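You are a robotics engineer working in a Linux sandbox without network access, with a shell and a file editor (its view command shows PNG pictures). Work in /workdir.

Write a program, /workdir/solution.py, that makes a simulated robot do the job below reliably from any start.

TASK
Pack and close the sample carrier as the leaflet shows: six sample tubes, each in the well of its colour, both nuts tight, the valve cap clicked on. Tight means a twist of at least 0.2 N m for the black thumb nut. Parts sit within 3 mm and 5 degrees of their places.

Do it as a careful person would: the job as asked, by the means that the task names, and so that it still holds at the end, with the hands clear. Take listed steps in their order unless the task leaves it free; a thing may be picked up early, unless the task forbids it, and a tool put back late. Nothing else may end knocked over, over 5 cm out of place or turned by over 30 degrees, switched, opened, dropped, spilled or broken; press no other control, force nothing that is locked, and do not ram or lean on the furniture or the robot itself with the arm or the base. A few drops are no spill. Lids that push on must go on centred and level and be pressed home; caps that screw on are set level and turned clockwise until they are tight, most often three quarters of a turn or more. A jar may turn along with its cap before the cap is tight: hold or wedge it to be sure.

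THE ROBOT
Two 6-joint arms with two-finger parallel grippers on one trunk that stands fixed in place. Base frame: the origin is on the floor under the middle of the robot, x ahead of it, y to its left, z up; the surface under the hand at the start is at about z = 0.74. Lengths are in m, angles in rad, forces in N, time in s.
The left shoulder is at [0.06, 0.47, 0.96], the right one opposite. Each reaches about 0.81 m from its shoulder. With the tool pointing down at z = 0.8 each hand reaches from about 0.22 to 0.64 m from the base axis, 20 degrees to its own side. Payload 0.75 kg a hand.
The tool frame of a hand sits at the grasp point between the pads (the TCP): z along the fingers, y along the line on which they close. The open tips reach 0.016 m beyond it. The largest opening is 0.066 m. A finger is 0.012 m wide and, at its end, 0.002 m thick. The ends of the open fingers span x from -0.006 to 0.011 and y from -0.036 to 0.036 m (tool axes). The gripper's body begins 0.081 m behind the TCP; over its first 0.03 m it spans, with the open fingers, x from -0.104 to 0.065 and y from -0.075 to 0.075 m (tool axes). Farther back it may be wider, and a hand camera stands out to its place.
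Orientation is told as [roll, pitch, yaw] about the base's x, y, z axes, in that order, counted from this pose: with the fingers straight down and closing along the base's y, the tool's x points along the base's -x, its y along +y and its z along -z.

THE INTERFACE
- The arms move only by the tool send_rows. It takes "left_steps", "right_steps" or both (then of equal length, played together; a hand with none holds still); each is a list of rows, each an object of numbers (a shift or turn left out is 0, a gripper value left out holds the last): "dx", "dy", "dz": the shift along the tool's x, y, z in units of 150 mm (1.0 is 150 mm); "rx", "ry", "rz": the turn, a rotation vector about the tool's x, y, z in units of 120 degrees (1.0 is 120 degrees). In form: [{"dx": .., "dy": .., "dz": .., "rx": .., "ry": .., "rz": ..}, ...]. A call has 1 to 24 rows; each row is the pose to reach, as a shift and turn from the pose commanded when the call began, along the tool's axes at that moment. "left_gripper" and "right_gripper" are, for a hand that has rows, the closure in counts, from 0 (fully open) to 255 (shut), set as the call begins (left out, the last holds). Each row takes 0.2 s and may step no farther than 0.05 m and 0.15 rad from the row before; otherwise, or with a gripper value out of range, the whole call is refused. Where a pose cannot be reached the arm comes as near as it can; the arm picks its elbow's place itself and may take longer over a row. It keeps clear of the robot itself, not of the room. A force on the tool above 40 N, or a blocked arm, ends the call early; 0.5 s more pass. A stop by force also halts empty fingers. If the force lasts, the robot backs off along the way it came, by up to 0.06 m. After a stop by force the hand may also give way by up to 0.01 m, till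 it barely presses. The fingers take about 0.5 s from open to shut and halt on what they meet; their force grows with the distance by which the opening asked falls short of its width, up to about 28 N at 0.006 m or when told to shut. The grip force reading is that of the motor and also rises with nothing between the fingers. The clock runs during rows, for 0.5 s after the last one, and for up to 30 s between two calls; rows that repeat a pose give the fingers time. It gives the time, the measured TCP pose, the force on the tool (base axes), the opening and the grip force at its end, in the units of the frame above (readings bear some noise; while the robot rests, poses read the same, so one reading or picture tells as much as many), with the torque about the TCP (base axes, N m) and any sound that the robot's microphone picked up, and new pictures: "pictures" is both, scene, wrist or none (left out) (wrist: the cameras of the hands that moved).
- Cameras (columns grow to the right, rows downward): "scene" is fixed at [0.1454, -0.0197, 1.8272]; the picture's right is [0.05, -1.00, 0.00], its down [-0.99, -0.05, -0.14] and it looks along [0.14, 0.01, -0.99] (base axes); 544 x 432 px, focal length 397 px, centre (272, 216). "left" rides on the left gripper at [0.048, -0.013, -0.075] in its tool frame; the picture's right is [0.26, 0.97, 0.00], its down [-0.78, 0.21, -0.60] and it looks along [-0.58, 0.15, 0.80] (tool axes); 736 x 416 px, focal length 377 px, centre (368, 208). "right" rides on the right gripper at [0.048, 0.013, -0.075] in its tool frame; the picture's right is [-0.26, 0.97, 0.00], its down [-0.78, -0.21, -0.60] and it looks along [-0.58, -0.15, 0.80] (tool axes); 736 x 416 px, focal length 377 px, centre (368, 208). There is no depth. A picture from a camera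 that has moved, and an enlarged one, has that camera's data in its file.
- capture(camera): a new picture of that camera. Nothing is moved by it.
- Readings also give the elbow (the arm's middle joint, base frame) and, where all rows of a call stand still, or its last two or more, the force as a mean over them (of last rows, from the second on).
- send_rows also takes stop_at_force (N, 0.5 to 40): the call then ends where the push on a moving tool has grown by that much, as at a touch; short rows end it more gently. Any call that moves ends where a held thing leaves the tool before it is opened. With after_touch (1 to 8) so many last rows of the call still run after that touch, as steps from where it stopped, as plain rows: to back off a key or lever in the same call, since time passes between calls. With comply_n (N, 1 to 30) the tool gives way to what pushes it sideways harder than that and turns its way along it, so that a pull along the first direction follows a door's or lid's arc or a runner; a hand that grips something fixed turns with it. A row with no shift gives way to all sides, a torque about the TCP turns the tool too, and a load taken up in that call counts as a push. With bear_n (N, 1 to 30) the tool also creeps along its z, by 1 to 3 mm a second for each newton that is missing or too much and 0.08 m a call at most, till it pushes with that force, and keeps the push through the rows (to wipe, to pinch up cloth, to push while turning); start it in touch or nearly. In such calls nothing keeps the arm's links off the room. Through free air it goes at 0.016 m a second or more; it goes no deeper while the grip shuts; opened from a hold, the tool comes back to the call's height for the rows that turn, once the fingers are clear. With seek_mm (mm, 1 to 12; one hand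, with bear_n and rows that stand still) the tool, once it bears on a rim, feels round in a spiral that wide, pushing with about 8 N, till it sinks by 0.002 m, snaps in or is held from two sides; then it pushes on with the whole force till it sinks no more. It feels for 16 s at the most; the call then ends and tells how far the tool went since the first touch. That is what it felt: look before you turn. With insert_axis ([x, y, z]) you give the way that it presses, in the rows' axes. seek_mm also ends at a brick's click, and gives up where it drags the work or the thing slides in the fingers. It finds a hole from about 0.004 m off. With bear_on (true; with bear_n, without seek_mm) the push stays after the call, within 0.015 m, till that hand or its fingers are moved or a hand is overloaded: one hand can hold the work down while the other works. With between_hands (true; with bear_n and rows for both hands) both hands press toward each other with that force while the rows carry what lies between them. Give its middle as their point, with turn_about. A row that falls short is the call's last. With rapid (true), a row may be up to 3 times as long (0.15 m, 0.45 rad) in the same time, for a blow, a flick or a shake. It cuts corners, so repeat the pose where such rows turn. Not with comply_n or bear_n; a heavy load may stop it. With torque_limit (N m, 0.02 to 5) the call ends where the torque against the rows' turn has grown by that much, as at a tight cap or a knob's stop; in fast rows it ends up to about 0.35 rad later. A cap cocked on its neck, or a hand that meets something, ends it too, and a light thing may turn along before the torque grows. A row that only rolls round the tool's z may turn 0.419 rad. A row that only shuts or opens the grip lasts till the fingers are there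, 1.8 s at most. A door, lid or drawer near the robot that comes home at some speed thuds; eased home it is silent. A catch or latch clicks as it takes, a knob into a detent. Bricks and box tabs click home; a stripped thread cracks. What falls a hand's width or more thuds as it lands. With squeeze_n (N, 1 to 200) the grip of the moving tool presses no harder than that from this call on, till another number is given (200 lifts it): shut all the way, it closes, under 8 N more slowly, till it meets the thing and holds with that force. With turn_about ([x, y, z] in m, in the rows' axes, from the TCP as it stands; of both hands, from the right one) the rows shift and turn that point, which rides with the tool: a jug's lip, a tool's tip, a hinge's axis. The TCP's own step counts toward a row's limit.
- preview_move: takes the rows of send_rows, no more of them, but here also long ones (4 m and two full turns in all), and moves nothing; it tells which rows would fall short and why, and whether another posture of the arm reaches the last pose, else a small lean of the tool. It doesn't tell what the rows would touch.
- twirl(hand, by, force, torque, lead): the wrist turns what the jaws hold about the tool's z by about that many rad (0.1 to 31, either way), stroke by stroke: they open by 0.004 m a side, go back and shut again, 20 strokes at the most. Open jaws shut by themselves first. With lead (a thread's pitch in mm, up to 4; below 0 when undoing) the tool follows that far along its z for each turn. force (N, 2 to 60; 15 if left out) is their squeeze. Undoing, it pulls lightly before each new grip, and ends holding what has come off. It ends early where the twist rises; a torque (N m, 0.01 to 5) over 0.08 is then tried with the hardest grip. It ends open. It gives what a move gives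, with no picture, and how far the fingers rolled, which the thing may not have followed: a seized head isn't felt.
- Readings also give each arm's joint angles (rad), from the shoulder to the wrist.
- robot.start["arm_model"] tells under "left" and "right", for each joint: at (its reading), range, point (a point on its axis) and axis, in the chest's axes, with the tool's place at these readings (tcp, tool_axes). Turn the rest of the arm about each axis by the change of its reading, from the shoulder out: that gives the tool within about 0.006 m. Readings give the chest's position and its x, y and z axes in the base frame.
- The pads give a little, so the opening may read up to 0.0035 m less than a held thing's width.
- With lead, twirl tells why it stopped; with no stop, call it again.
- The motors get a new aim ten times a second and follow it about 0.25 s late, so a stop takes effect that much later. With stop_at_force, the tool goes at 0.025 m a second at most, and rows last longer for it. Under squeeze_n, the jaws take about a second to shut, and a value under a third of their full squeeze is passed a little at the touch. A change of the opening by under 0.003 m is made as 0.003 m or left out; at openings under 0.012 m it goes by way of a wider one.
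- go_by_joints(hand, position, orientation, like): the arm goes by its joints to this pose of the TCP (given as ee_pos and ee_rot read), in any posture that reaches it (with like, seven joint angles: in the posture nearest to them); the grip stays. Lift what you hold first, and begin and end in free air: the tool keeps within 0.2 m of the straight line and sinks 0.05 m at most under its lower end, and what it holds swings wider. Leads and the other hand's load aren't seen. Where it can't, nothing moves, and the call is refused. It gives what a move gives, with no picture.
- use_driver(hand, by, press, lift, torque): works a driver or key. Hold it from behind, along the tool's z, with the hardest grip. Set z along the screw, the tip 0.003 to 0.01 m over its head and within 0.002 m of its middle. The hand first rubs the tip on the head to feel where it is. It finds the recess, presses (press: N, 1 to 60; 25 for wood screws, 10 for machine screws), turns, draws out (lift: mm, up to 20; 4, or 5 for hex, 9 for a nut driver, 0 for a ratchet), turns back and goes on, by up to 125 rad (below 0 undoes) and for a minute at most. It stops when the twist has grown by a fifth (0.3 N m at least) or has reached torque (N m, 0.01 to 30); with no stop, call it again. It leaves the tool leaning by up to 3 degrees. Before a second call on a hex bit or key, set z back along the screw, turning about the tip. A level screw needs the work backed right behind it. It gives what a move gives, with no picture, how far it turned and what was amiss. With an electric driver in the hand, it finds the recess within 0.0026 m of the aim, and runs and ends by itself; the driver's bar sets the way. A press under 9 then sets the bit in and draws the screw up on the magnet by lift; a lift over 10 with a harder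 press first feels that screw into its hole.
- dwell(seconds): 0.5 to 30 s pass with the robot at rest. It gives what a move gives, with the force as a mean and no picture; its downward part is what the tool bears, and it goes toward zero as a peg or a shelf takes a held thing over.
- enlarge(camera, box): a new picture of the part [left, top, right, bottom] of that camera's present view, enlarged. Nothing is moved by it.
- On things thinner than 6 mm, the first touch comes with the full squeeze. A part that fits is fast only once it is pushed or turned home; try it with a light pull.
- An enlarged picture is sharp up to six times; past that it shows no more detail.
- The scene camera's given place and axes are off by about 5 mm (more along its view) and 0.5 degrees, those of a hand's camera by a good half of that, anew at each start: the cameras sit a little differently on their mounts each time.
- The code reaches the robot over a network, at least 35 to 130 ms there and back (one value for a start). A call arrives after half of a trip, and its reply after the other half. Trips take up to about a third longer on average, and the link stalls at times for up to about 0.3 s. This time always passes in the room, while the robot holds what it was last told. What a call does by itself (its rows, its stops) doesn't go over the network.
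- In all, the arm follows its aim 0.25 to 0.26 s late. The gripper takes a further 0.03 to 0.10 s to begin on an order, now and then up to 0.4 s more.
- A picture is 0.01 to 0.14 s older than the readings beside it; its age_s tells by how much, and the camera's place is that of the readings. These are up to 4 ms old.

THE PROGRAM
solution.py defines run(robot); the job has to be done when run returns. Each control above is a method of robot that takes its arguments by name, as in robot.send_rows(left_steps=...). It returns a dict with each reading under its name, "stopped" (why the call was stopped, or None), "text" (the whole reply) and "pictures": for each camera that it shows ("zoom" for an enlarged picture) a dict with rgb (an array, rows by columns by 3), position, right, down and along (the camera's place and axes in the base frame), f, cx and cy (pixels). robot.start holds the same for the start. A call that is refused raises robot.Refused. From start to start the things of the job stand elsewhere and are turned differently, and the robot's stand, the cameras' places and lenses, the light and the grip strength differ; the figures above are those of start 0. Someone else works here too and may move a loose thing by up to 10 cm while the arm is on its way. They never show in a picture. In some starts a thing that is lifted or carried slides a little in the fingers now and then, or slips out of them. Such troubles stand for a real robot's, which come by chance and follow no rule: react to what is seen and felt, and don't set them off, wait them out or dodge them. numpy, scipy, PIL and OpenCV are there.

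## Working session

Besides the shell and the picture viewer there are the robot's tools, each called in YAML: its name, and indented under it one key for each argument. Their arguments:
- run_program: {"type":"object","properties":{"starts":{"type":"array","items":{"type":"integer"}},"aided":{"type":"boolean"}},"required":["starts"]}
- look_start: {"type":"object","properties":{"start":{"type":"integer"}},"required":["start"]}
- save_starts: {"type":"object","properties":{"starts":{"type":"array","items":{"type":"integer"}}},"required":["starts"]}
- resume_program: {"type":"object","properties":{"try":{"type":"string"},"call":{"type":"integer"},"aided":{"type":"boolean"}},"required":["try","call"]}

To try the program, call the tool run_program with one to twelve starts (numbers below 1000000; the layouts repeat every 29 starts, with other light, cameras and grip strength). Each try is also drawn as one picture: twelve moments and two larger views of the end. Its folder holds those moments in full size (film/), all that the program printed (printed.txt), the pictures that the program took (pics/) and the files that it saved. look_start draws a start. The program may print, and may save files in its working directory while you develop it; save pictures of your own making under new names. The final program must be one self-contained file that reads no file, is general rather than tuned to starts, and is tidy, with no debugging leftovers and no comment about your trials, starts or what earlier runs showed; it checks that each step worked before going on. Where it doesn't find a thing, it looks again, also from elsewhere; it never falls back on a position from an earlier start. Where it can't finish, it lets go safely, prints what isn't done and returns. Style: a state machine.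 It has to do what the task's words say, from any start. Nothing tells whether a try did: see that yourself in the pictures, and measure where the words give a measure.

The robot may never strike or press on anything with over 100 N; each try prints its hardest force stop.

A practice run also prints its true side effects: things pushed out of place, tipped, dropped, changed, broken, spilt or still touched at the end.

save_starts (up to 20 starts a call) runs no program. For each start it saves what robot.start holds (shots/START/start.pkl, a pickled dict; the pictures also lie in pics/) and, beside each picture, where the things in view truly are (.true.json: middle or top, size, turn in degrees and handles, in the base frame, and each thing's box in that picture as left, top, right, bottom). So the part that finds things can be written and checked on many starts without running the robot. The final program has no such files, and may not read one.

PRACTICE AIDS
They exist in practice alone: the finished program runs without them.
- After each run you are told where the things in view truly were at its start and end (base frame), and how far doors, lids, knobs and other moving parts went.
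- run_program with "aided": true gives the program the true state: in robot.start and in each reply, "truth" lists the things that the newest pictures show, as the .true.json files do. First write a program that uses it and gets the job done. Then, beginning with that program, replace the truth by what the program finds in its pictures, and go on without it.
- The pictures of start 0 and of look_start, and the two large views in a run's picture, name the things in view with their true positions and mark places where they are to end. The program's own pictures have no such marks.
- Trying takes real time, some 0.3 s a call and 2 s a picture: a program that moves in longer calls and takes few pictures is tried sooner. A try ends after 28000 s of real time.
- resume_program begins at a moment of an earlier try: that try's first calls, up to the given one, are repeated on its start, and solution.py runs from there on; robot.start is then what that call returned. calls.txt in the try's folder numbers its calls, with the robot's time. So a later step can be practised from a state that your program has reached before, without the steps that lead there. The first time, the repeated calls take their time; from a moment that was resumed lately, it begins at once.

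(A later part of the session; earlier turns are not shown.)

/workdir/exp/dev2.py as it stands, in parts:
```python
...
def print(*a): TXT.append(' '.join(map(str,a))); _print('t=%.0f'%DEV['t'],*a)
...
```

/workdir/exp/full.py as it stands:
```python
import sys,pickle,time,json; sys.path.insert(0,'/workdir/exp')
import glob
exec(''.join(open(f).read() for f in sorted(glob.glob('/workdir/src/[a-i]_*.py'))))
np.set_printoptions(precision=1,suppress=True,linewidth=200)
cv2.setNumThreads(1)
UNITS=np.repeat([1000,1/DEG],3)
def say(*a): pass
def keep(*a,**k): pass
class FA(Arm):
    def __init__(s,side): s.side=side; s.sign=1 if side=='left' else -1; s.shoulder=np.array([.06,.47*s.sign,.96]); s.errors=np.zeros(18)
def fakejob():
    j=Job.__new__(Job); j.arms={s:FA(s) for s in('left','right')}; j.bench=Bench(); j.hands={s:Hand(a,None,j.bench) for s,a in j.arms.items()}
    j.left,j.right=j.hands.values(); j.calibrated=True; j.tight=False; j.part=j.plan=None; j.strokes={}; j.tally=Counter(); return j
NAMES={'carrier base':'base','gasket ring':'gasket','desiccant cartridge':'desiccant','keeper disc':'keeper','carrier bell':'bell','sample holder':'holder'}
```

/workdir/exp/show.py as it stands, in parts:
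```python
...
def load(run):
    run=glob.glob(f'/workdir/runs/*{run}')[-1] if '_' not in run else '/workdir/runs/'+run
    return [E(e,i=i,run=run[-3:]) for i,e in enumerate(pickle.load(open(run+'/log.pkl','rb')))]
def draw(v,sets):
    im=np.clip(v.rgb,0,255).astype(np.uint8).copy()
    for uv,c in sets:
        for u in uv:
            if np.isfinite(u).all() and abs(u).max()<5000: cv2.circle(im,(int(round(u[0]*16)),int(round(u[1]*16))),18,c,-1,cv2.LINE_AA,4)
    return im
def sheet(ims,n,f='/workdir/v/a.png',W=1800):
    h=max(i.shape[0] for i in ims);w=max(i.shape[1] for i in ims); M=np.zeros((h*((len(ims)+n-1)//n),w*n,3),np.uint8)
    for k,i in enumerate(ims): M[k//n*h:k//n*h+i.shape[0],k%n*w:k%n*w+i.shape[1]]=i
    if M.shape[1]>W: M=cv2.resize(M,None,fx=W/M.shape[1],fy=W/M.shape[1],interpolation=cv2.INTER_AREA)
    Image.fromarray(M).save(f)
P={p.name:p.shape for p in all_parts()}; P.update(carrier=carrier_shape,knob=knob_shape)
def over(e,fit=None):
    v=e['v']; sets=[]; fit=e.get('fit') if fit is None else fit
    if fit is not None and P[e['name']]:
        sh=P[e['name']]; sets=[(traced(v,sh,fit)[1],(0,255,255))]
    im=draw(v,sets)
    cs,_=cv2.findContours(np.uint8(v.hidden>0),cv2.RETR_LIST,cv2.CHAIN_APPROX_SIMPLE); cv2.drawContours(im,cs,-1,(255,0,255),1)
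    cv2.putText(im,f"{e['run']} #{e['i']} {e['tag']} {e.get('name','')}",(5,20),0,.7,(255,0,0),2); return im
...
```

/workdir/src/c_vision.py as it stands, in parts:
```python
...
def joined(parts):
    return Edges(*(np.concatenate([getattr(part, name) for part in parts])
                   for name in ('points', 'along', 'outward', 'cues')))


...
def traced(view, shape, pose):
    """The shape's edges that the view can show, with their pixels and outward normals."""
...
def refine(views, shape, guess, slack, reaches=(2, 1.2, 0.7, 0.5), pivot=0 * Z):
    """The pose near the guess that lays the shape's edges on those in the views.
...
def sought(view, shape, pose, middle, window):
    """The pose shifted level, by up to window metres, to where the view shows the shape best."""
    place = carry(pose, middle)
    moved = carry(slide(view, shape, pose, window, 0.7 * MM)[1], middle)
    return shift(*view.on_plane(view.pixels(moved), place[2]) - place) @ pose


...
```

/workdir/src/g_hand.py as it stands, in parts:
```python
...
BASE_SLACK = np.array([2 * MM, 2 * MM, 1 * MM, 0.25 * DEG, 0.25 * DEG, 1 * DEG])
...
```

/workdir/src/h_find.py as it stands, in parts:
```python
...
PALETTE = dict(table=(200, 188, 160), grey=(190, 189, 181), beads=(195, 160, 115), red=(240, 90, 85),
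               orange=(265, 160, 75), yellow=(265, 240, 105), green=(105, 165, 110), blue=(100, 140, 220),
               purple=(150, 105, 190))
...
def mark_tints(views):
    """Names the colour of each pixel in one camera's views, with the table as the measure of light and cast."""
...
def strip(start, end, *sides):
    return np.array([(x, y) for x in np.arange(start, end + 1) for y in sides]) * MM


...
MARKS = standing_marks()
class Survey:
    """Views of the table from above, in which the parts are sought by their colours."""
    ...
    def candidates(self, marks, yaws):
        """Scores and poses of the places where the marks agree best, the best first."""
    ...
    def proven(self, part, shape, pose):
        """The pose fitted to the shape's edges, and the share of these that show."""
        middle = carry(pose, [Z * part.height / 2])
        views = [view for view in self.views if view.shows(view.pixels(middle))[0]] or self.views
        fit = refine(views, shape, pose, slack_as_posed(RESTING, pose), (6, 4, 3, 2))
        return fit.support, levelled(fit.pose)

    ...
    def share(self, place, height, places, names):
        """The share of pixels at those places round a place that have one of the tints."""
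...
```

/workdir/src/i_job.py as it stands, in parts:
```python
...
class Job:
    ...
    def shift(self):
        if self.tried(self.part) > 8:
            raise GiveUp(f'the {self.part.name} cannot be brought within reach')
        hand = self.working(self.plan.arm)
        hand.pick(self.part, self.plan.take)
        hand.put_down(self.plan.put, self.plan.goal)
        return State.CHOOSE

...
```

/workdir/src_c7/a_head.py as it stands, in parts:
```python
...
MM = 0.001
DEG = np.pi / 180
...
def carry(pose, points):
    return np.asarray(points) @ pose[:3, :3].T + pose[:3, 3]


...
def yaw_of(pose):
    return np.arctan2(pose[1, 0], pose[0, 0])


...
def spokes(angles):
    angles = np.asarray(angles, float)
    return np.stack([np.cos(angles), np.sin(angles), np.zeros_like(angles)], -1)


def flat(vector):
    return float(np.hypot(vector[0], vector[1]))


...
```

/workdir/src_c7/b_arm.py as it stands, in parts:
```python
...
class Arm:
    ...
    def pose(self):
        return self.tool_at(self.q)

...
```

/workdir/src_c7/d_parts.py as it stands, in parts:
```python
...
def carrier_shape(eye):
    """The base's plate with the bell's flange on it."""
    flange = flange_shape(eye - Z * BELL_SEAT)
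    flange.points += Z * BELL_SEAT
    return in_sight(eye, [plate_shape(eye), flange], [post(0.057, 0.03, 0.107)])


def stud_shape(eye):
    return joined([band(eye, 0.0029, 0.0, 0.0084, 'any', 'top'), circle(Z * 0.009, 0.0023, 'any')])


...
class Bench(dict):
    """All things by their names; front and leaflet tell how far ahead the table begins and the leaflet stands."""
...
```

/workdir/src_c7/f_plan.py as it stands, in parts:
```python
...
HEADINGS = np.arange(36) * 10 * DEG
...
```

View /workdir/v/a.png

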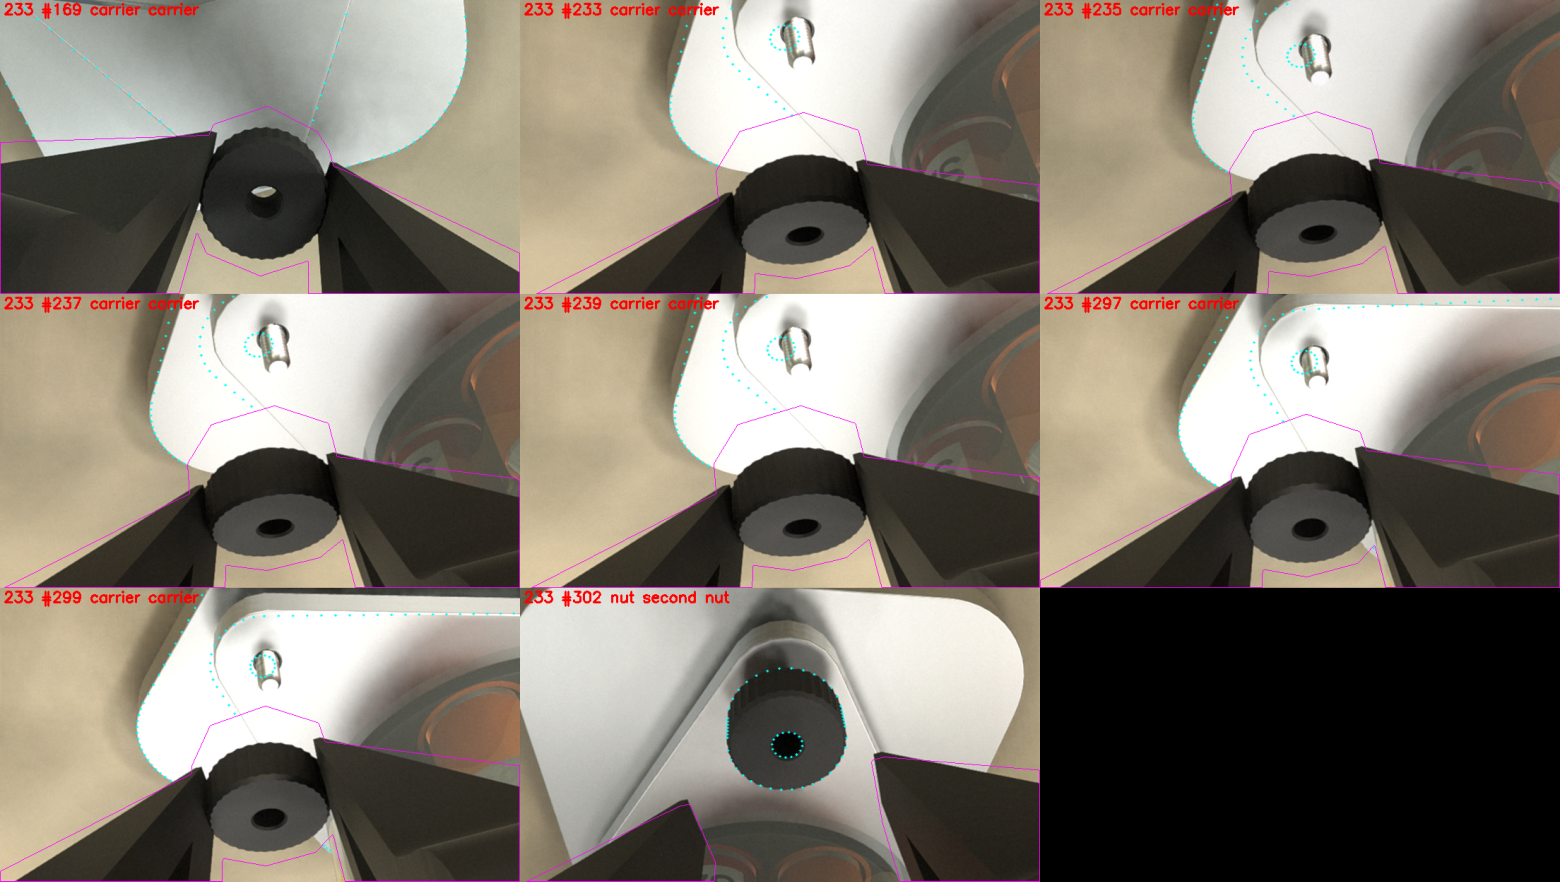

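```bash
cd /workdir/exp; cat > s5.py <<'E'
from show import *
import os
ims=[]; P['stud']=stud_shape
for d in sorted(glob.glob('/workdir/runs/03[0124]_*')):
    if not os.path.exists(d+'/log.pkl'): continue
    L=load(os.path.basename(d)); st=None
    for k,e in enumerate(L):
        if e['tag']=='state': st=pickle.loads(e['snap'])
        if e['tag']!='carrier' or st['state']!='SET_NUT': continue
        v=e['v']; station=st['parts'][st['part']]['station']; guess=e['fit']@shift(*station+Z*.029)
        nxt=next((x for x in L[k:] if x['tag']=='nut' and x['name']==st['part']),None)
        sl=[MM,MM,.1*MM,.001,.001,.001]
        a=refine([v],stud_shape,guess,sl,(1.2,.7,.5,.3))
        s=sought(v,stud_shape,guess,Z*.007,.006); b=refine([v],stud_shape,s,sl,(1.2,.7,.5,.3))
        ref=nxt['fit'][:2,3] if nxt else guess[:2,3]
        f=lambda p:'%4.1f'%(flat(np.r_[p[:2,3]-ref,0])*1000)
        print(e['run'],k,st['part'][:3],st['plan']['arm'][0],'carrier',f(guess),'| near',f(a.pose),'%.2f'%a.support,a.count,'| sought',f(b.pose),'%.2f'%b.support,b.count, '*'*(flat(a.pose[:3,3]-b.pose[:3,3])>.0007))
        if flat(a.pose[:3,3]-b.pose[:3,3])>.0007 and b.count>10: e['name']='stud'; ims.append(over(e,b.pose))
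        del e['v']
sheet(ims[:16],4)
E
python3 s5.py
```

```text
145 205 fir l carrier  1.1 | near  0.2 0.79 26 | sought  1.3 0.59 17 *
147 154 fir l carrier  0.6 | near  0.6 0.00 0 | sought  0.6 0.00 0 
147 165 sec l carrier  0.4 | near  0.4 0.00 0 | sought  0.4 0.00 0 
153 183 fir l carrier  1.3 | near  1.2 0.38 27 | sought  1.0 0.50 30 
153 194 sec r carrier  0.9 | near  1.3 0.57 46 | sought  4.6 0.57 46 *
174 183 fir l carrier  1.9 | near  1.5 0.69 10 | sought  1.5 0.69 10 
174 185 fir l carrier  1.8 | near  1.6 0.50 26 | sought  0.7 0.36 31 *
174 196 sec r carrier  0.4 | near  0.3 0.70 46 | sought  3.9 0.51 46 *
175 171 fir l carrier  1.6 | near  1.6 0.00 0 | sought  1.6 0.00 0 
175 182 sec r carrier  0.7 | near  0.2 0.61 46 | sought  3.3 0.56 46 *
181 165 fir l carrier  0.2 | near  0.2 0.00 0 | sought  0.2 0.00 0 
181 176 sec l carrier  0.1 | near  0.4 0.52 46 | sought  4.2 0.48 46 *
186 166 fir l carrier  1.1 | near  0.6 0.72 12 | sought  0.4 0.75 12 
186 177 sec l carrier  0.5 | near  0.3 0.56 46 | sought  4.3 0.47 46 *
193 197 fir l carrier  1.7 | near  1.4 0.70 19 | sought  0.7 0.67 24 *
193 208 sec r carrier  0.7 | near  0.6 0.69 40 | sought  0.7 0.68 42 
203 169 fir l carrier  1.5 | near  1.0 0.56 19 | sought  0.9 0.65 19 
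203 180 sec r carrier  0.7 | near  0.7 0.59 46 | sought  3.8 0.50 46 *
208 170 fir l carrier  0.7 | near  0.3 0.51 46 | sought  5.2 0.25 46 *
208 236 sec l carrier  0.6 | near  0.5 1.00 3 | sought  0.5 1.00 3 
212 155 fir l carrier  1.7 | near  1.7 0.41 28 | sought  0.6 0.57 31 *
212 157 fir l carrier  1.6 | near  0.9 0.51 30 | sought  1.0 0.38 36 *
212 189 sec l carrier  0.4 | near  0.4 0.00 0 | sought  0.4 0.00 0 
215 164 fir l carrier  0.9 | near  0.3 0.68 25 | sought  0.8 0.45 26 *
215 175 sec l carrier  0.9 | near  1.0 0.60 46 | sought  3.4 0.48 46 *
217 164 fir l carrier  0.5 | near  0.5 0.00 0 | sought  0.5 0.00 0 
217 175 sec l carrier  0.4 | near  0.4 0.00 0 | sought  0.4 0.00 0 
218 163 fir l carrier  1.2 | near  0.5 0.92 13 | sought  1.1 0.35 12 *
218 195 sec l carrier  0.2 | near  0.3 0.71 27 | sought  0.3 0.71 27 
220 196 fir l carrier  1.1 | near  0.6 0.79 13 | sought  1.6 0.77 13 *
220 212 sec r carrier  0.7 | near  0.5 0.56 46 | sought  3.7 0.58 46 *
222 169 fir l carrier  0.4 | near  0.5 0.71 6 | sought  0.5 0.71 6 
222 180 sec r carrier  1.5 | near  1.6 0.55 46 | sought  1.6 0.52 46 *
223 164 fir l carrier  0.2 | near  0.2 0.84 22 | sought  0.8 0.64 25 
223 202 sec l carrier  0.1 | near  0.1 0.00 0 | sought  0.1 0.00 0 
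229 170 fir l carrier  0.5 | near  0.2 0.80 5 | sought  0.2 0.80 5 
229 202 sec l carrier  0.3 | near  0.4 0.94 7 | sought  0.4 0.94 7 
231 164 fir l carrier  0.6 | near  1.0 0.55 13 | sought  0.9 0.53 19 *
231 166 fir l carrier  0.9 | near  1.0 0.41 24 | sought  0.3 0.41 29 *
231 177 sec l carrier  0.6 | near  0.1 0.59 46 | sought  3.6 0.44 46 *
233 169 fir l carrier  0.9 | near  0.9 0.00 0 | sought  0.9 0.00 0 
233 233 sec r carrier  3.1 | near  3.7 0.17 46 | sought  3.3 0.53 46 *
233 235 sec r carrier  3.7 | near  3.7 0.19 46 | sought  3.2 0.53 46 *
233 237 sec r carrier  3.8 | near  3.9 0.15 46 | sought  3.4 0.47 46 *
233 239 sec r carrier  3.9 | near  4.2 0.14 46 | sought  2.2 0.50 46 *
233 297 sec r carrier  2.5 | near  3.0 0.08 46 | sought  3.3 0.60 46 *
233 299 sec r carrier  1.5 | near  0.3 0.41 46 | sought  3.3 0.54 46 *
234 159 fir l carrier  0.1 | near  0.1 0.00 0 | sought  0.1 0.00 0 
234 169 sec l carrier  0.4 | near  0.4 0.00 0 | sought  0.4 0.00 0 
235 185 fir l carrier  0.6 | near  0.6 0.00 0 | sought  0.6 0.00 0 
235 218 sec l carrier  5.8 | near  4.9 0.72 18 | sought  2.2 0.45 34 *
236 179 fir l carrier  0.4 | near  0.4 0.00 0 | sought  0.4 0.00 0 
236 189 sec r carrier  0.5 | near  0.2 0.64 46 | sought  1.0 0.59 46 *
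238 204 fir l carrier  0.6 | near  0.6 0.00 0 | sought  0.6 0.00 0 
238 234 sec l carrier  0.5 | near  0.5 0.00 0 | sought  0.5 0.00 0 
239 182 fir l carrier  0.6 | near  0.6 0.00 0 | sought  0.6 0.00 0 
239 192 sec l carrier  0.5 | near  0.6 0.53 46 | sought  0.7 0.81 46 *
240 201 fir l carrier  1.2 | near  1.3 0.82 14 | sought  1.2 0.84 14 
240 211 sec r carrier  0.1 | near  0.6 0.79 46 | sought  0.6 0.77 46 
242 159 fir l carrier  0.4 | near  0.4 0.00 0 | sought  0.4 0.00 0 
242 169 sec l carrier  0.9 | near  1.1 0.77 31 | sought  1.1 0.77 31 
243 217 fir l carrier  2.1 | near  1.8 0.56 22 | sought  4.6 0.49 10 *
243 227 sec r carrier  1.8 | near  1.6 0.49 46 | sought  1.9 0.41 43 *
245 154 fir l carrier  0.4 | near  0.4 0.67 22 | sought  1.3 0.45 17 *
245 164 sec l carrier  0.1 | near  0.5 1.00 3 | sought  0.5 1.00 3 
247 164 fir l carrier  1.3 | near  1.0 0.67 9 | sought  1.0 0.67 9 
247 194 sec l carrier  0.4 | near  0.2 0.67 30 | sought  0.2 0.67 30 
248 182 fir l carrier  0.7 | near  0.3 1.00 5 | sought  0.3 1.00 5 
248 192 sec r carrier  0.8 | near  0.1 0.66 46 | sought  2.7 0.53 46 *
```

View /workdir/v/a.png

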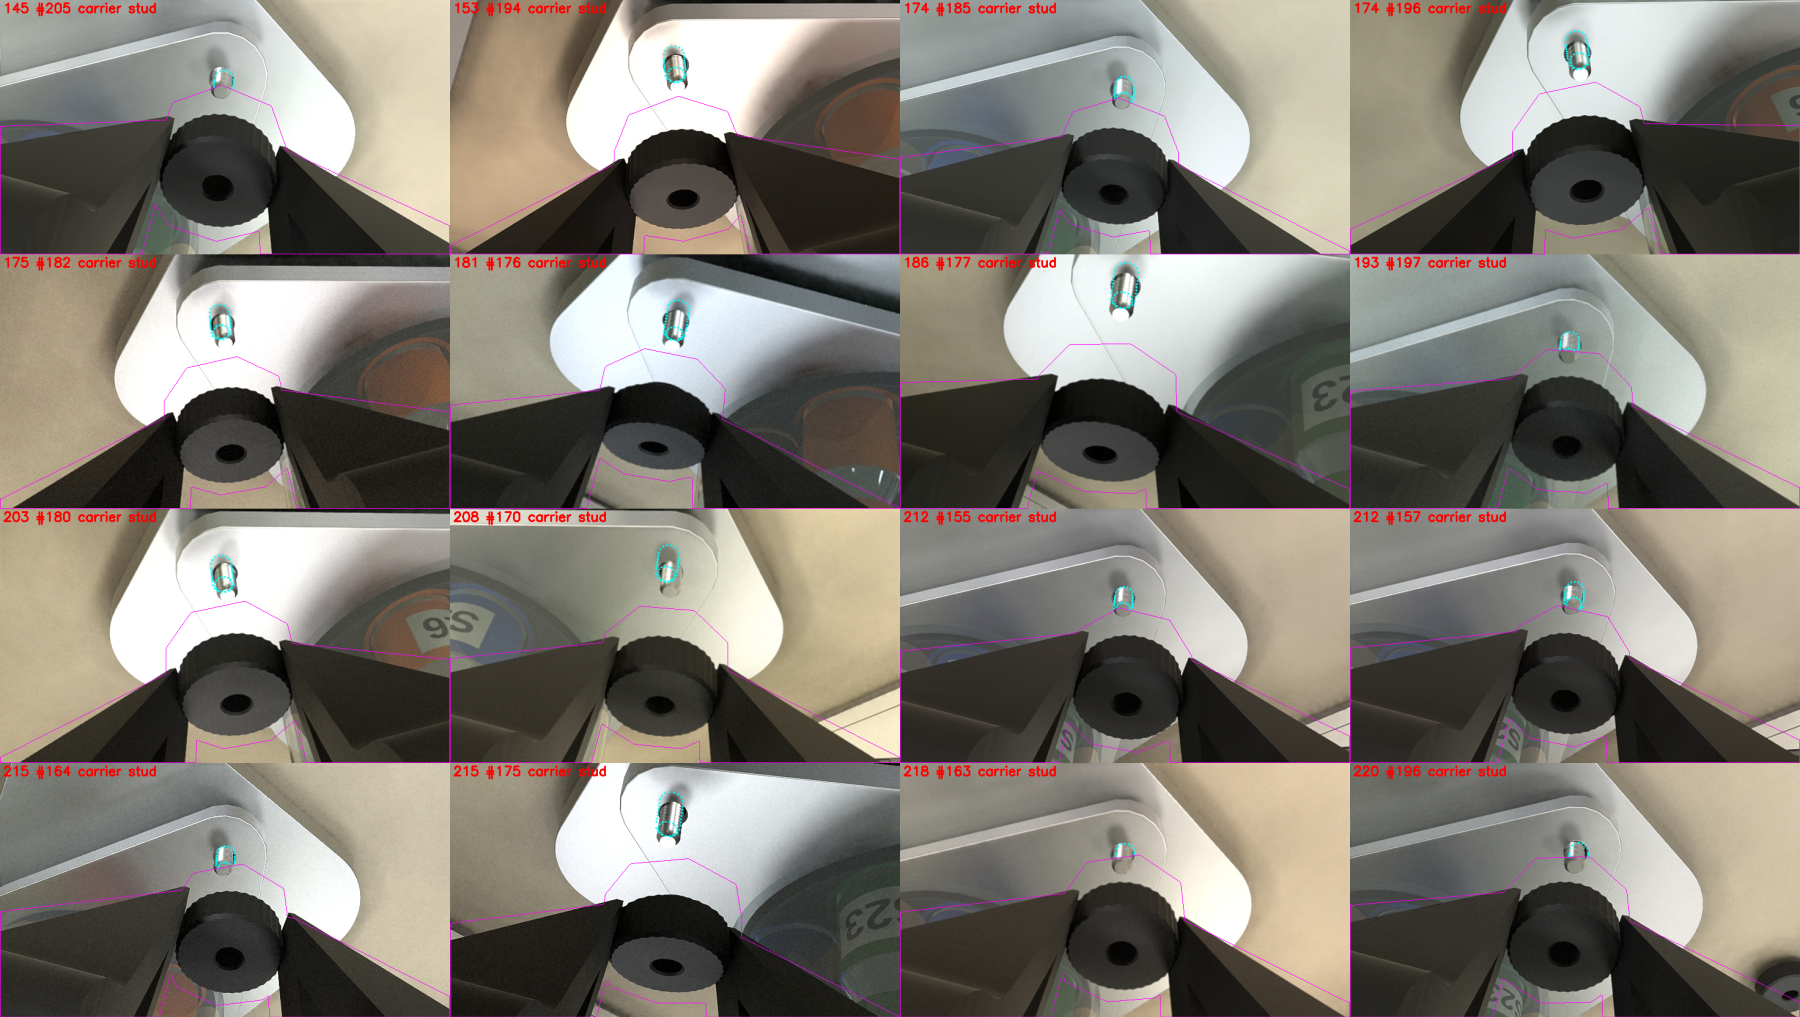

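```bash
cd /workdir; grep -h -B1 rubbed runs/03[24]*/trace.txt | grep -v '^--' | paste - - | tr -s ' ' | head -40; cd exp; cat > s6.py <<'E'
from show import *
import os
ims=[]; P['stud']=stud_shape
def studded(station):
    def shape(eye):
        s=stud_shape(eye-station-Z*.029); s.points=s.points+station+Z*.029
        return joined([carrier_shape(eye),s])
    return shape
T=0
for d in sorted(glob.glob('/workdir/runs/03[0124]_*')):
    if not os.path.exists(d+'/log.pkl'): continue
    L=load(os.path.basename(d)); st=None
    for k,e in enumerate(L):
        if e['tag']=='state': st=pickle.loads(e['snap'])
        if e['tag']!='carrier' or st['state']!='SET_NUT': continue
        v=e['v']; station=st['parts'][st['part']]['station']; base=st['parts']['base']['pose']; at=station+Z*.029
        nxt=next((x for x in L[k:] if x['tag']=='nut' and x['name']==st['part']),None)
        ref=nxt['fit'][:2,3]
        f=lambda p:'%4.1f'%(flat(np.r_[carry(p,at)[:2]-ref,0])*1000)
        t=time.time(); sh=studded(station)
        start=sought(v,sh,base,at,.009)
        starts=[base,start]+[shift(*3*MM*r)@start for r in spokes(np.arange(6)*60*DEG)]
        fits=[refine([v],sh,g,BASE_SLACK*[1,1,1,1,1,2],(3,2,1.2,.7,.5),at) for g in starts]
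        b=max(fits,key=by_support); T+=time.time()-t
        print(e['run'],k,st['part'][:3],st['plan']['arm'][0],'old',f(e['fit']),'| new',f(b.pose),'%.2f'%b.support,b.count,' '.join('%s/%.2f'%(f(x.pose).strip(),x.support) for x in fits))
        del e['v']
print(T)
E
python3 s6.py
```

```text
 entering [ 0.6 -1.3 3.9]	 rubbed [ 0.6 -0.3 1.2]
 entering [ 0.6 -0.9 4.4]	 rubbed [0.4 0.1 2. ]
 entering [ 1.5 -1.2 5. ]	 rubbed [ 0.7 -0.3 2.8]
 entering [ 1.6 -0.4 3.7]	 rubbed [ 1.3 0.3 -0.1]
 entering [ 0.8 -0.9 4.8]	 rubbed [ 0.5 -0.6 0.8]
 entering [ 2.9 -2.5 5.5]	 rubbed [ 2.4 -1. 4.1]
 entering [ 0.4 -1. 4. ]	 rubbed [ 1. -0.3 1.7]
 entering [ 1.1 -0.9 4.4]	 rubbed [ 0.4 -0.6 1.2]
 entering [ 2.5 -1.8 6.2]	 rubbed [ 1.7 -0.3 0. ]
 entering [ 1. -1.4 4.1]	 rubbed [ 1.3 -1.2 -0.1]
 entering [ 1.9 -1.8 5.2]	 rubbed [ 1.6 -0.7 2.1]
 entering [ 0.7 -2. 5.7]	 rubbed [2. 0.1 2.5]
 entering [ 0.9 -2.1 5.1]	 rubbed [-0.4 -1.2 -0.4]
 entering [ 0.4 -1. 4.1]	 rubbed [ 0.1 0.4 -0.1]
 entering [ 0.8 -0.9 4.9]	 rubbed [ 0.7 -0.1 1. ]
 entering [1.2 0. 3.5]	 rubbed [1.5 0.1 0.3]
 entering [ 0.7 -1.4 4.6]	 rubbed [ 2.1 -0.9 3.2]
 entering [ 0.1 -0.7 3.3]	 rubbed [ 0.4 -0.1 0.8]
 entering [ 0.3 -0.7 3.9]	 rubbed [ 0.6 -0.2 -0.5]
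 entering [ 0.8 -0.7 4.6]	 rubbed [ 0.9 0.1 -0.2]
 entering [ 1. -0.8 3. ]	 rubbed [ 0.7 -0.3 1.1]
 entering [ 0.2 -0.8 4.5]	 rubbed [ 1. -0.9 1.7]
 entering [ 2. -1.2 6.1]	 rubbed [ 1.6 -0.4 0.8]
 entering [ 0.8 -0.9 4.5]	 rubbed [ 0.9 -2. 2.5]
 entering [ 0.2 -0.9 4. ]	 rubbed [1.4 0.2 3.5]
 entering [-0.4 -2.5 6.3]	 rubbed [ 2.8 -1.3 5.1]
 entering [ 0.3 -0.9 3.5]	 rubbed [ 0.1 -0.7 0.7]
 entering [ 0.1 -1.3 4.7]	 rubbed [ 0.3 0.3 -0.6]
 entering [ 0.6 -0.8 3.9]	 rubbed [ 0.1 -0.6 -0.2]
 entering [ 1.7 -0.5 4.4]	 rubbed [1.4 0.2 1.2]
 entering [ 2.8 -2.4 5.4]	 rubbed [ 0.7 -0.5 -0.3]
145 205 fir l old  1.1 | new  1.9 0.62 97 1.4/0.61 1.2/0.59 2.4/0.36 1.9/0.62 2.1/0.40 3.1/0.36 1.8/0.49 3.9/0.11
147 154 fir l old  0.6 | new  0.6 0.90 57 0.6/0.90 0.6/0.90 0.5/0.90 0.5/0.90 0.6/0.90 0.6/0.90 0.6/0.90 0.6/0.90
147 165 sec l old  0.4 | new  0.4 0.95 52 0.4/0.95 0.4/0.95 0.4/0.95 0.4/0.95 0.4/0.95 0.4/0.95 0.4/0.94 0.4/0.94
153 183 fir l old  1.3 | new  1.1 0.60 112 1.1/0.60 0.9/0.59 2.1/0.19 2.5/0.24 2.8/0.36 3.9/0.35 1.4/0.35 1.2/0.44
153 194 sec r old  0.9 | new  1.2 0.63 122 0.4/0.61 0.4/0.61 3.0/0.28 0.3/0.46 1.5/0.53 1.2/0.63 3.6/0.25 4.0/0.21
174 183 fir l old  1.9 | new  2.0 0.71 84 2.0/0.71 1.7/0.67 1.7/0.65 2.0/0.28 2.4/0.37 3.2/0.39 1.3/0.65 1.3/0.65
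174 185 fir l old  1.8 | new  1.6 0.61 106 1.8/0.58 1.5/0.60 2.4/0.47 2.6/0.25 2.4/0.35 3.6/0.35 1.7/0.46 1.6/0.61
174 196 sec r old  0.4 | new  0.8 0.56 114 0.8/0.56 0.3/0.54 2.6/0.34 0.5/0.56 1.3/0.41 1.7/0.38 3.0/0.31 3.5/0.16
175 171 fir l old  1.6 | new  1.6 0.97 53 1.4/0.96 1.6/0.95 1.5/0.97 1.6/0.95 1.5/0.96 1.6/0.97 1.6/0.97 1.5/0.97
175 182 sec r old  0.7 | new  0.8 0.65 124 0.8/0.65 0.7/0.64 1.5/0.57 0.7/0.62 2.0/0.30 5.0/0.26 4.1/0.37 3.7/0.25
181 165 fir l old  0.2 | new  0.2 0.90 81 0.2/0.90 0.2/0.90 0.2/0.89 0.2/0.90 0.4/0.79 0.5/0.85 0.2/0.90 1.2/0.60
181 176 sec l old  0.1 | new  0.2 0.60 117 0.2/0.60 0.2/0.59 0.3/0.59 0.8/0.54 3.8/0.20 3.9/0.23 3.0/0.24 3.6/0.23
186 166 fir l old  1.1 | new  1.5 0.65 84 1.4/0.64 1.4/0.64 1.5/0.65 2.2/0.64 1.9/0.31 2.6/0.43 1.6/0.53 3.9/0.11
186 177 sec l old  0.5 | new  1.4 0.52 91 0.5/0.48 1.4/0.52 3.2/0.09 0.5/0.47 2.3/0.27 4.3/0.20 3.3/0.30 3.8/0.20
193 197 fir l old  1.7 | new  1.8 0.65 96 1.3/0.55 1.3/0.56 1.8/0.65 1.8/0.65 2.0/0.36 3.2/0.33 1.5/0.46 2.6/0.28
193 208 sec r old  0.7 | new  0.5 0.65 107 0.3/0.42 0.5/0.65 0.6/0.51 0.4/0.53 4.9/0.17 5.4/0.21 3.5/0.26 1.4/0.28
203 169 fir l old  1.5 | new  1.4 0.70 96 1.4/0.70 1.5/0.67 2.8/0.20 2.5/0.29 2.2/0.40 1.6/0.34 1.4/0.61 3.7/0.19
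203 180 sec r old  0.7 | new  0.2 0.64 123 0.1/0.58 0.2/0.64 0.9/0.51 0.1/0.54 1.8/0.46 5.7/0.17 5.0/0.31 3.6/0.26
208 170 fir l old  0.7 | new  1.2 0.53 122 1.2/0.53 1.3/0.51 3.7/0.20 2.8/0.17 2.2/0.28 0.7/0.46 2.9/0.18 3.0/0.25
208 236 sec l old  0.6 | new  0.6 0.70 62 0.6/0.69 0.6/0.70 0.6/0.68 0.6/0.69 0.6/0.69 0.6/0.69 0.6/0.69 0.6/0.68
212 155 fir l old  1.7 | new  1.2 0.58 108 1.6/0.55 1.5/0.54 3.2/0.21 2.6/0.24 2.4/0.34 1.7/0.37 1.2/0.58 1.3/0.51
212 157 fir l old  1.6 | new  1.3 0.60 114 1.4/0.55 1.3/0.60 2.7/0.21 3.0/0.29 2.3/0.30 1.5/0.39 1.3/0.54 2.6/0.23
212 189 sec l old  0.4 | new  0.4 0.82 53 0.4/0.81 0.4/0.81 0.4/0.82 0.4/0.81 0.3/0.81 0.3/0.80 0.3/0.81 0.4/0.82
215 164 fir l old  0.9 | new  2.0 0.66 118 0.9/0.65 0.9/0.65 2.0/0.66 2.8/0.27 2.1/0.38 3.0/0.39 1.4/0.56 1.4/0.56
215 175 sec l old  0.9 | new  1.1 0.59 113 2.0/0.51 1.1/0.59 2.1/0.52 2.4/0.32 4.8/0.29 2.6/0.29 3.2/0.44 1.9/0.45
217 164 fir l old  0.5 | new  0.6 0.80 78 0.5/0.79 0.5/0.79 0.6/0.80 0.6/0.80 0.9/0.39 1.7/0.62 0.5/0.79 0.6/0.76
217 175 sec l old  0.4 | new  0.4 0.92 52 0.4/0.92 0.4/0.92 0.4/0.92 0.4/0.92 0.4/0.92 0.4/0.92 0.4/0.92 0.4/0.91
218 163 fir l old  1.2 | new  2.2 0.69 85 2.1/0.68 1.3/0.64 2.2/0.69 2.2/0.69 2.3/0.31 3.3/0.41 3.3/0.33 1.6/0.53
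218 195 sec l old  0.2 | new  0.2 0.63 147 0.2/0.63 0.2/0.62 2.0/0.29 0.9/0.35 2.2/0.43 3.3/0.28 2.3/0.39 3.8/0.34
220 196 fir l old  1.1 | new  1.1 0.76 88 1.0/0.74 1.0/0.74 2.1/0.45 1.1/0.76 1.8/0.36 4.4/0.34 3.0/0.32 4.2/0.07
220 212 sec r old  0.7 | new  1.1 0.56 121 0.8/0.55 1.1/0.56 1.6/0.42 3.8/0.25 2.7/0.29 1.5/0.50 1.0/0.47 3.6/0.25
222 169 fir l old  0.4 | new  0.6 0.75 70 0.5/0.68 0.5/0.67 0.6/0.67 2.2/0.30 2.7/0.43 3.7/0.42 0.6/0.75 0.5/0.68
222 180 sec r old  1.5 | new  0.7 0.56 115 0.7/0.56 0.6/0.52 0.5/0.51 1.2/0.45 5.3/0.28 3.1/0.25 3.8/0.33 0.3/0.37
223 164 fir l old  0.2 | new  0.1 0.81 134 0.1/0.80 0.1/0.81 0.1/0.81 0.5/0.68 2.2/0.27 2.4/0.42 3.9/0.20 1.1/0.30
223 202 sec l old  0.1 | new  0.2 0.76 55 0.1/0.75 0.1/0.74 0.1/0.75 0.1/0.74 0.1/0.76 0.2/0.76 0.2/0.75 0.1/0.75
229 170 fir l old  0.5 | new  0.5 0.82 101 0.5/0.81 0.5/0.82 0.5/0.81 0.5/0.81 1.6/0.28 1.6/0.55 0.4/0.76 0.5/0.80
229 202 sec l old  0.3 | new  0.3 0.74 78 0.3/0.73 0.3/0.73 0.3/0.74 0.3/0.73 0.3/0.72 0.3/0.74 0.3/0.73 0.3/0.73
231 164 fir l old  0.6 | new  0.8 0.63 96 0.8/0.63 0.8/0.62 1.3/0.21 1.0/0.28 3.3/0.33 2.8/0.35 1.4/0.57 1.5/0.31
231 166 fir l old  0.9 | new  0.8 0.59 109 1.8/0.29 0.8/0.59 1.2/0.32 1.1/0.42 2.9/0.37 3.8/0.41 1.2/0.48 1.7/0.25
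231 177 sec l old  0.6 | new  0.5 0.69 121 0.5/0.66 0.5/0.69 1.4/0.51 1.4/0.37 3.5/0.21 4.7/0.31 4.0/0.42 1.3/0.56
233 169 fir l old  0.9 | new  1.0 0.92 51 0.9/0.92 0.9/0.92 1.0/0.92 0.9/0.92 0.9/0.92 0.9/0.92 0.9/0.92 1.0/0.92
233 233 sec r old  3.1 | new  0.8 0.55 96 5.6/0.11 0.8/0.55 3.9/0.18 0.1/0.55 1.5/0.54 4.1/0.24 5.5/0.19 6.0/0.23
233 235 sec r old  3.7 | new  0.7 0.52 97 6.0/0.06 1.1/0.52 3.7/0.20 0.3/0.51 0.7/0.52 4.7/0.23 5.9/0.18 5.8/0.20
233 237 sec r old  3.8 | new  0.1 0.55 97 6.2/0.06 1.1/0.53 4.0/0.13 0.1/0.55 0.7/0.36 3.8/0.30 6.3/0.19 6.1/0.21
233 239 sec r old  3.9 | new  1.0 0.53 97 4.6/0.10 1.3/0.43 4.0/0.14 0.1/0.46 1.0/0.53 3.6/0.29 5.5/0.18 5.9/0.23
233 297 sec r old  2.5 | new  1.1 0.58 123 5.0/0.11 0.3/0.53 3.8/0.24 0.2/0.54 1.1/0.58 3.8/0.27 5.0/0.29 3.7/0.28
233 299 sec r old  1.5 | new  0.4 0.54 124 5.2/0.09 2.1/0.39 4.0/0.20 0.4/0.54 1.0/0.25 3.4/0.19 4.3/0.23 3.5/0.25
234 159 fir l old  0.1 | new  0.2 0.95 55 0.1/0.92 0.1/0.93 0.1/0.92 0.1/0.92 0.1/0.93 0.1/0.92 0.1/0.92 0.2/0.95
234 169 sec l old  0.4 | new  0.5 0.98 60 0.5/0.95 0.5/0.95 0.4/0.97 0.5/0.97 0.5/0.95 0.5/0.98 0.4/0.98 0.3/0.97
235 185 fir l old  0.6 | new  0.6 0.91 75 0.6/0.91 0.6/0.91 0.6/0.91 0.6/0.89 0.3/0.63 0.3/0.63 0.6/0.91 1.1/0.61
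235 218 sec l old  5.8 | new  5.9 0.81 120 5.8/0.81 5.8/0.81 5.8/0.73 5.9/0.81 6.3/0.51 4.9/0.28 3.6/0.45 4.1/0.44
236 179 fir l old  0.4 | new  0.4 0.84 78 0.4/0.84 0.4/0.84 0.5/0.81 0.4/0.81 0.3/0.82 0.3/0.82 0.4/0.84 0.6/0.71
236 189 sec r old  0.5 | new  0.3 0.63 93 0.3/0.63 0.3/0.63 3.3/0.25 2.1/0.43 3.9/0.29 1.2/0.55 1.7/0.41 3.7/0.27
238 204 fir l old  0.6 | new  0.6 0.98 80 0.6/0.98 0.6/0.98 0.6/0.98 0.6/0.98 0.6/0.72 1.2/0.32 1.6/0.61 0.6/0.98
238 234 sec l old  0.5 | new  0.5 0.91 55 0.5/0.88 0.5/0.88 0.5/0.88 0.5/0.88 0.5/0.87 0.5/0.87 0.5/0.91 0.5/0.88
239 182 fir l old  0.6 | new  0.6 0.99 84 0.6/0.98 0.6/0.98 0.6/0.99 0.6/0.99 0.4/0.72 2.1/0.43 0.6/0.98 0.6/0.98
239 192 sec l old  0.5 | new  1.7 0.68 113 1.7/0.68 1.7/0.64 2.0/0.62 0.8/0.59 2.4/0.30 3.0/0.25 1.9/0.22 3.8/0.23
240 201 fir l old  1.2 | new  1.4 0.69 100 1.4/0.69 1.4/0.69 1.5/0.45 2.0/0.28 3.2/0.27 3.3/0.32 1.0/0.66 1.2/0.54
240 211 sec r old  0.1 | new  0.2 0.70 127 0.2/0.70 0.2/0.69 1.0/0.58 0.1/0.65 3.9/0.20 6.1/0.19 4.8/0.36 3.0/0.26
242 159 fir l old  0.4 | new  0.4 0.99 61 0.4/0.99 0.4/0.99 0.4/0.99 0.4/0.99 0.4/0.99 0.4/0.99 0.4/0.99 0.4/0.99
242 169 sec l old  0.9 | new  1.0 0.80 149 0.8/0.62 1.0/0.80 3.0/0.29 1.3/0.47 1.6/0.47 1.7/0.26 1.5/0.47 4.0/0.40
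243 217 fir l old  2.1 | new  2.3 0.72 105 1.6/0.68 1.7/0.69 2.3/0.72 2.8/0.24 2.3/0.42 3.6/0.38 2.8/0.31 1.8/0.71
243 227 sec r old  1.8 | new  0.8 0.62 92 0.5/0.59 0.8/0.62 1.9/0.52 0.8/0.51 2.2/0.23 1.5/0.38 2.8/0.32 3.7/0.26
245 154 fir l old  0.4 | new  0.4 0.68 95 0.9/0.67 0.8/0.61 1.7/0.41 2.9/0.33 3.2/0.33 4.0/0.38 0.4/0.68 1.3/0.35
245 164 sec l old  0.1 | new  0.1 0.77 58 0.1/0.77 0.1/0.77 0.1/0.77 0.1/0.77 0.1/0.77 0.1/0.77 0.1/0.77 0.1/0.77
247 164 fir l old  1.3 | new  1.3 0.81 80 1.3/0.81 1.3/0.81 1.4/0.80 1.9/0.37 2.4/0.38 3.6/0.38 1.0/0.75 1.3/0.80
247 194 sec l old  0.4 | new  0.4 0.62 133 0.4/0.62 0.4/0.62 2.8/0.12 2.5/0.31 1.0/0.60 3.1/0.34 2.2/0.43 1.7/0.46
248 182 fir l old  0.7 | new  0.7 0.92 99 0.7/0.92 0.7/0.92 0.7/0.92 0.7/0.92 0.3/0.75 0.3/0.77 0.7/0.92 0.7/0.92
248 192 sec r old  0.8 | new  1.0 0.64 117 1.1/0.63 1.0/0.64 2.6/0.48 2.4/0.39 2.1/0.34 1.2/0.38 2.1/0.28 3.4/0.24
7.005655765533447
```

```bash
cd /workdir/exp; cat > b7.py <<'E'
from show import *
import os
def surveys(L):
    st=None; out=[]; cur=[]
    for e in L:
        if e['tag']=='state':
            if cur: out.append((st,cur)); cur=[]
            st=pickle.loads(e['snap'])
        if e['tag']=='survey': cur.append(e)
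    return [(s,c) for s,c in out if s['state']=='SURVEY']
def views_of(c):
    vs=[]; grp=[]
    for e in c+[dict(cam=None)]:
        if grp and e['cam']!=grp[-1]['cam']:
            g=[x['v'] for x in grp]; mark_tints(g); vs.append(g); grp=[]
        grp.append(e)
    return vs
if __name__=='__main__':
  ims=[]
  for run,idx in (('034_start235',3),('034_start233',1)):
    L=load(run); S=surveys(L); st,c=S[idx]; vs=sum(views_of(c)[:2],[]); su=Survey(vs); base=Bench().base; old=st['parts']['base']['pose']; print(run,len(S),old[:2,3]*1000,yaw_of(old)/DEG)
    for sc,p in su.candidates(MARKS['base'][2:],HEADINGS/2):
        s,q=su.proven(base,plate_shape,p); print('  cand %.2f %.2f'%(sc,s),q[:2,3]*1000,yaw_of(q)/DEG)
    print('  old',su.proven(base,plate_shape,old)[0],su.proven(base,carrier_shape,old)[0])
    print('  shares',[round(su.share(old[:3,3],h*MM,pl@old[:2,:2].T,n),2) for h,pl,n,_ in MARKS['base'][2:]])
    pal=np.array([*PALETTE.values(),(255,255,255),(0,0,0),(255,0,255)]).clip(0,255).astype(np.uint8)
    for v in (vs[3],vs[5]): ims+=[draw(v,[(traced(v,plate_shape,old)[1],(0,255,255))]),pal[v.tints]]
  sheet(ims,4)
E
python3 b7.py
```

```text
034_start235 7 [466.4 193. ] 76.82123627639706
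  cand 0.77 0.21 [474.2 189.4] 86.93423673813936
  cand 0.75 0.11 [455.4 193.9] 88.19047388456356
  cand 0.69 0.32 [772.8 231.6] 84.60495533261104
  cand 0.67 0.23 [778.6 256.5] 89.41675089883498
  old 0.78060097 0.66224205
  shares [np.float64(0.94), np.float64(0.73), np.float64(0.67), np.float64(0.86)]
034_start233 3 [443.6  92.7] 90.43358420971046
  cand 0.81 0.23 [439.9  93.2] 95.6391427134424
  cand 0.73 0.34 [441.8  77.7] 91.0451548701771
  cand 0.73 0.20 [459.3  89.8] 75.95760534220518
  cand 0.72 0.18 [421.7  89.6] 105.91044952769987
  old 0.7456963 0.65909666
  shares [np.float64(0.98), np.float64(0.72), np.float64(0.97), np.float64(0.86)]
```

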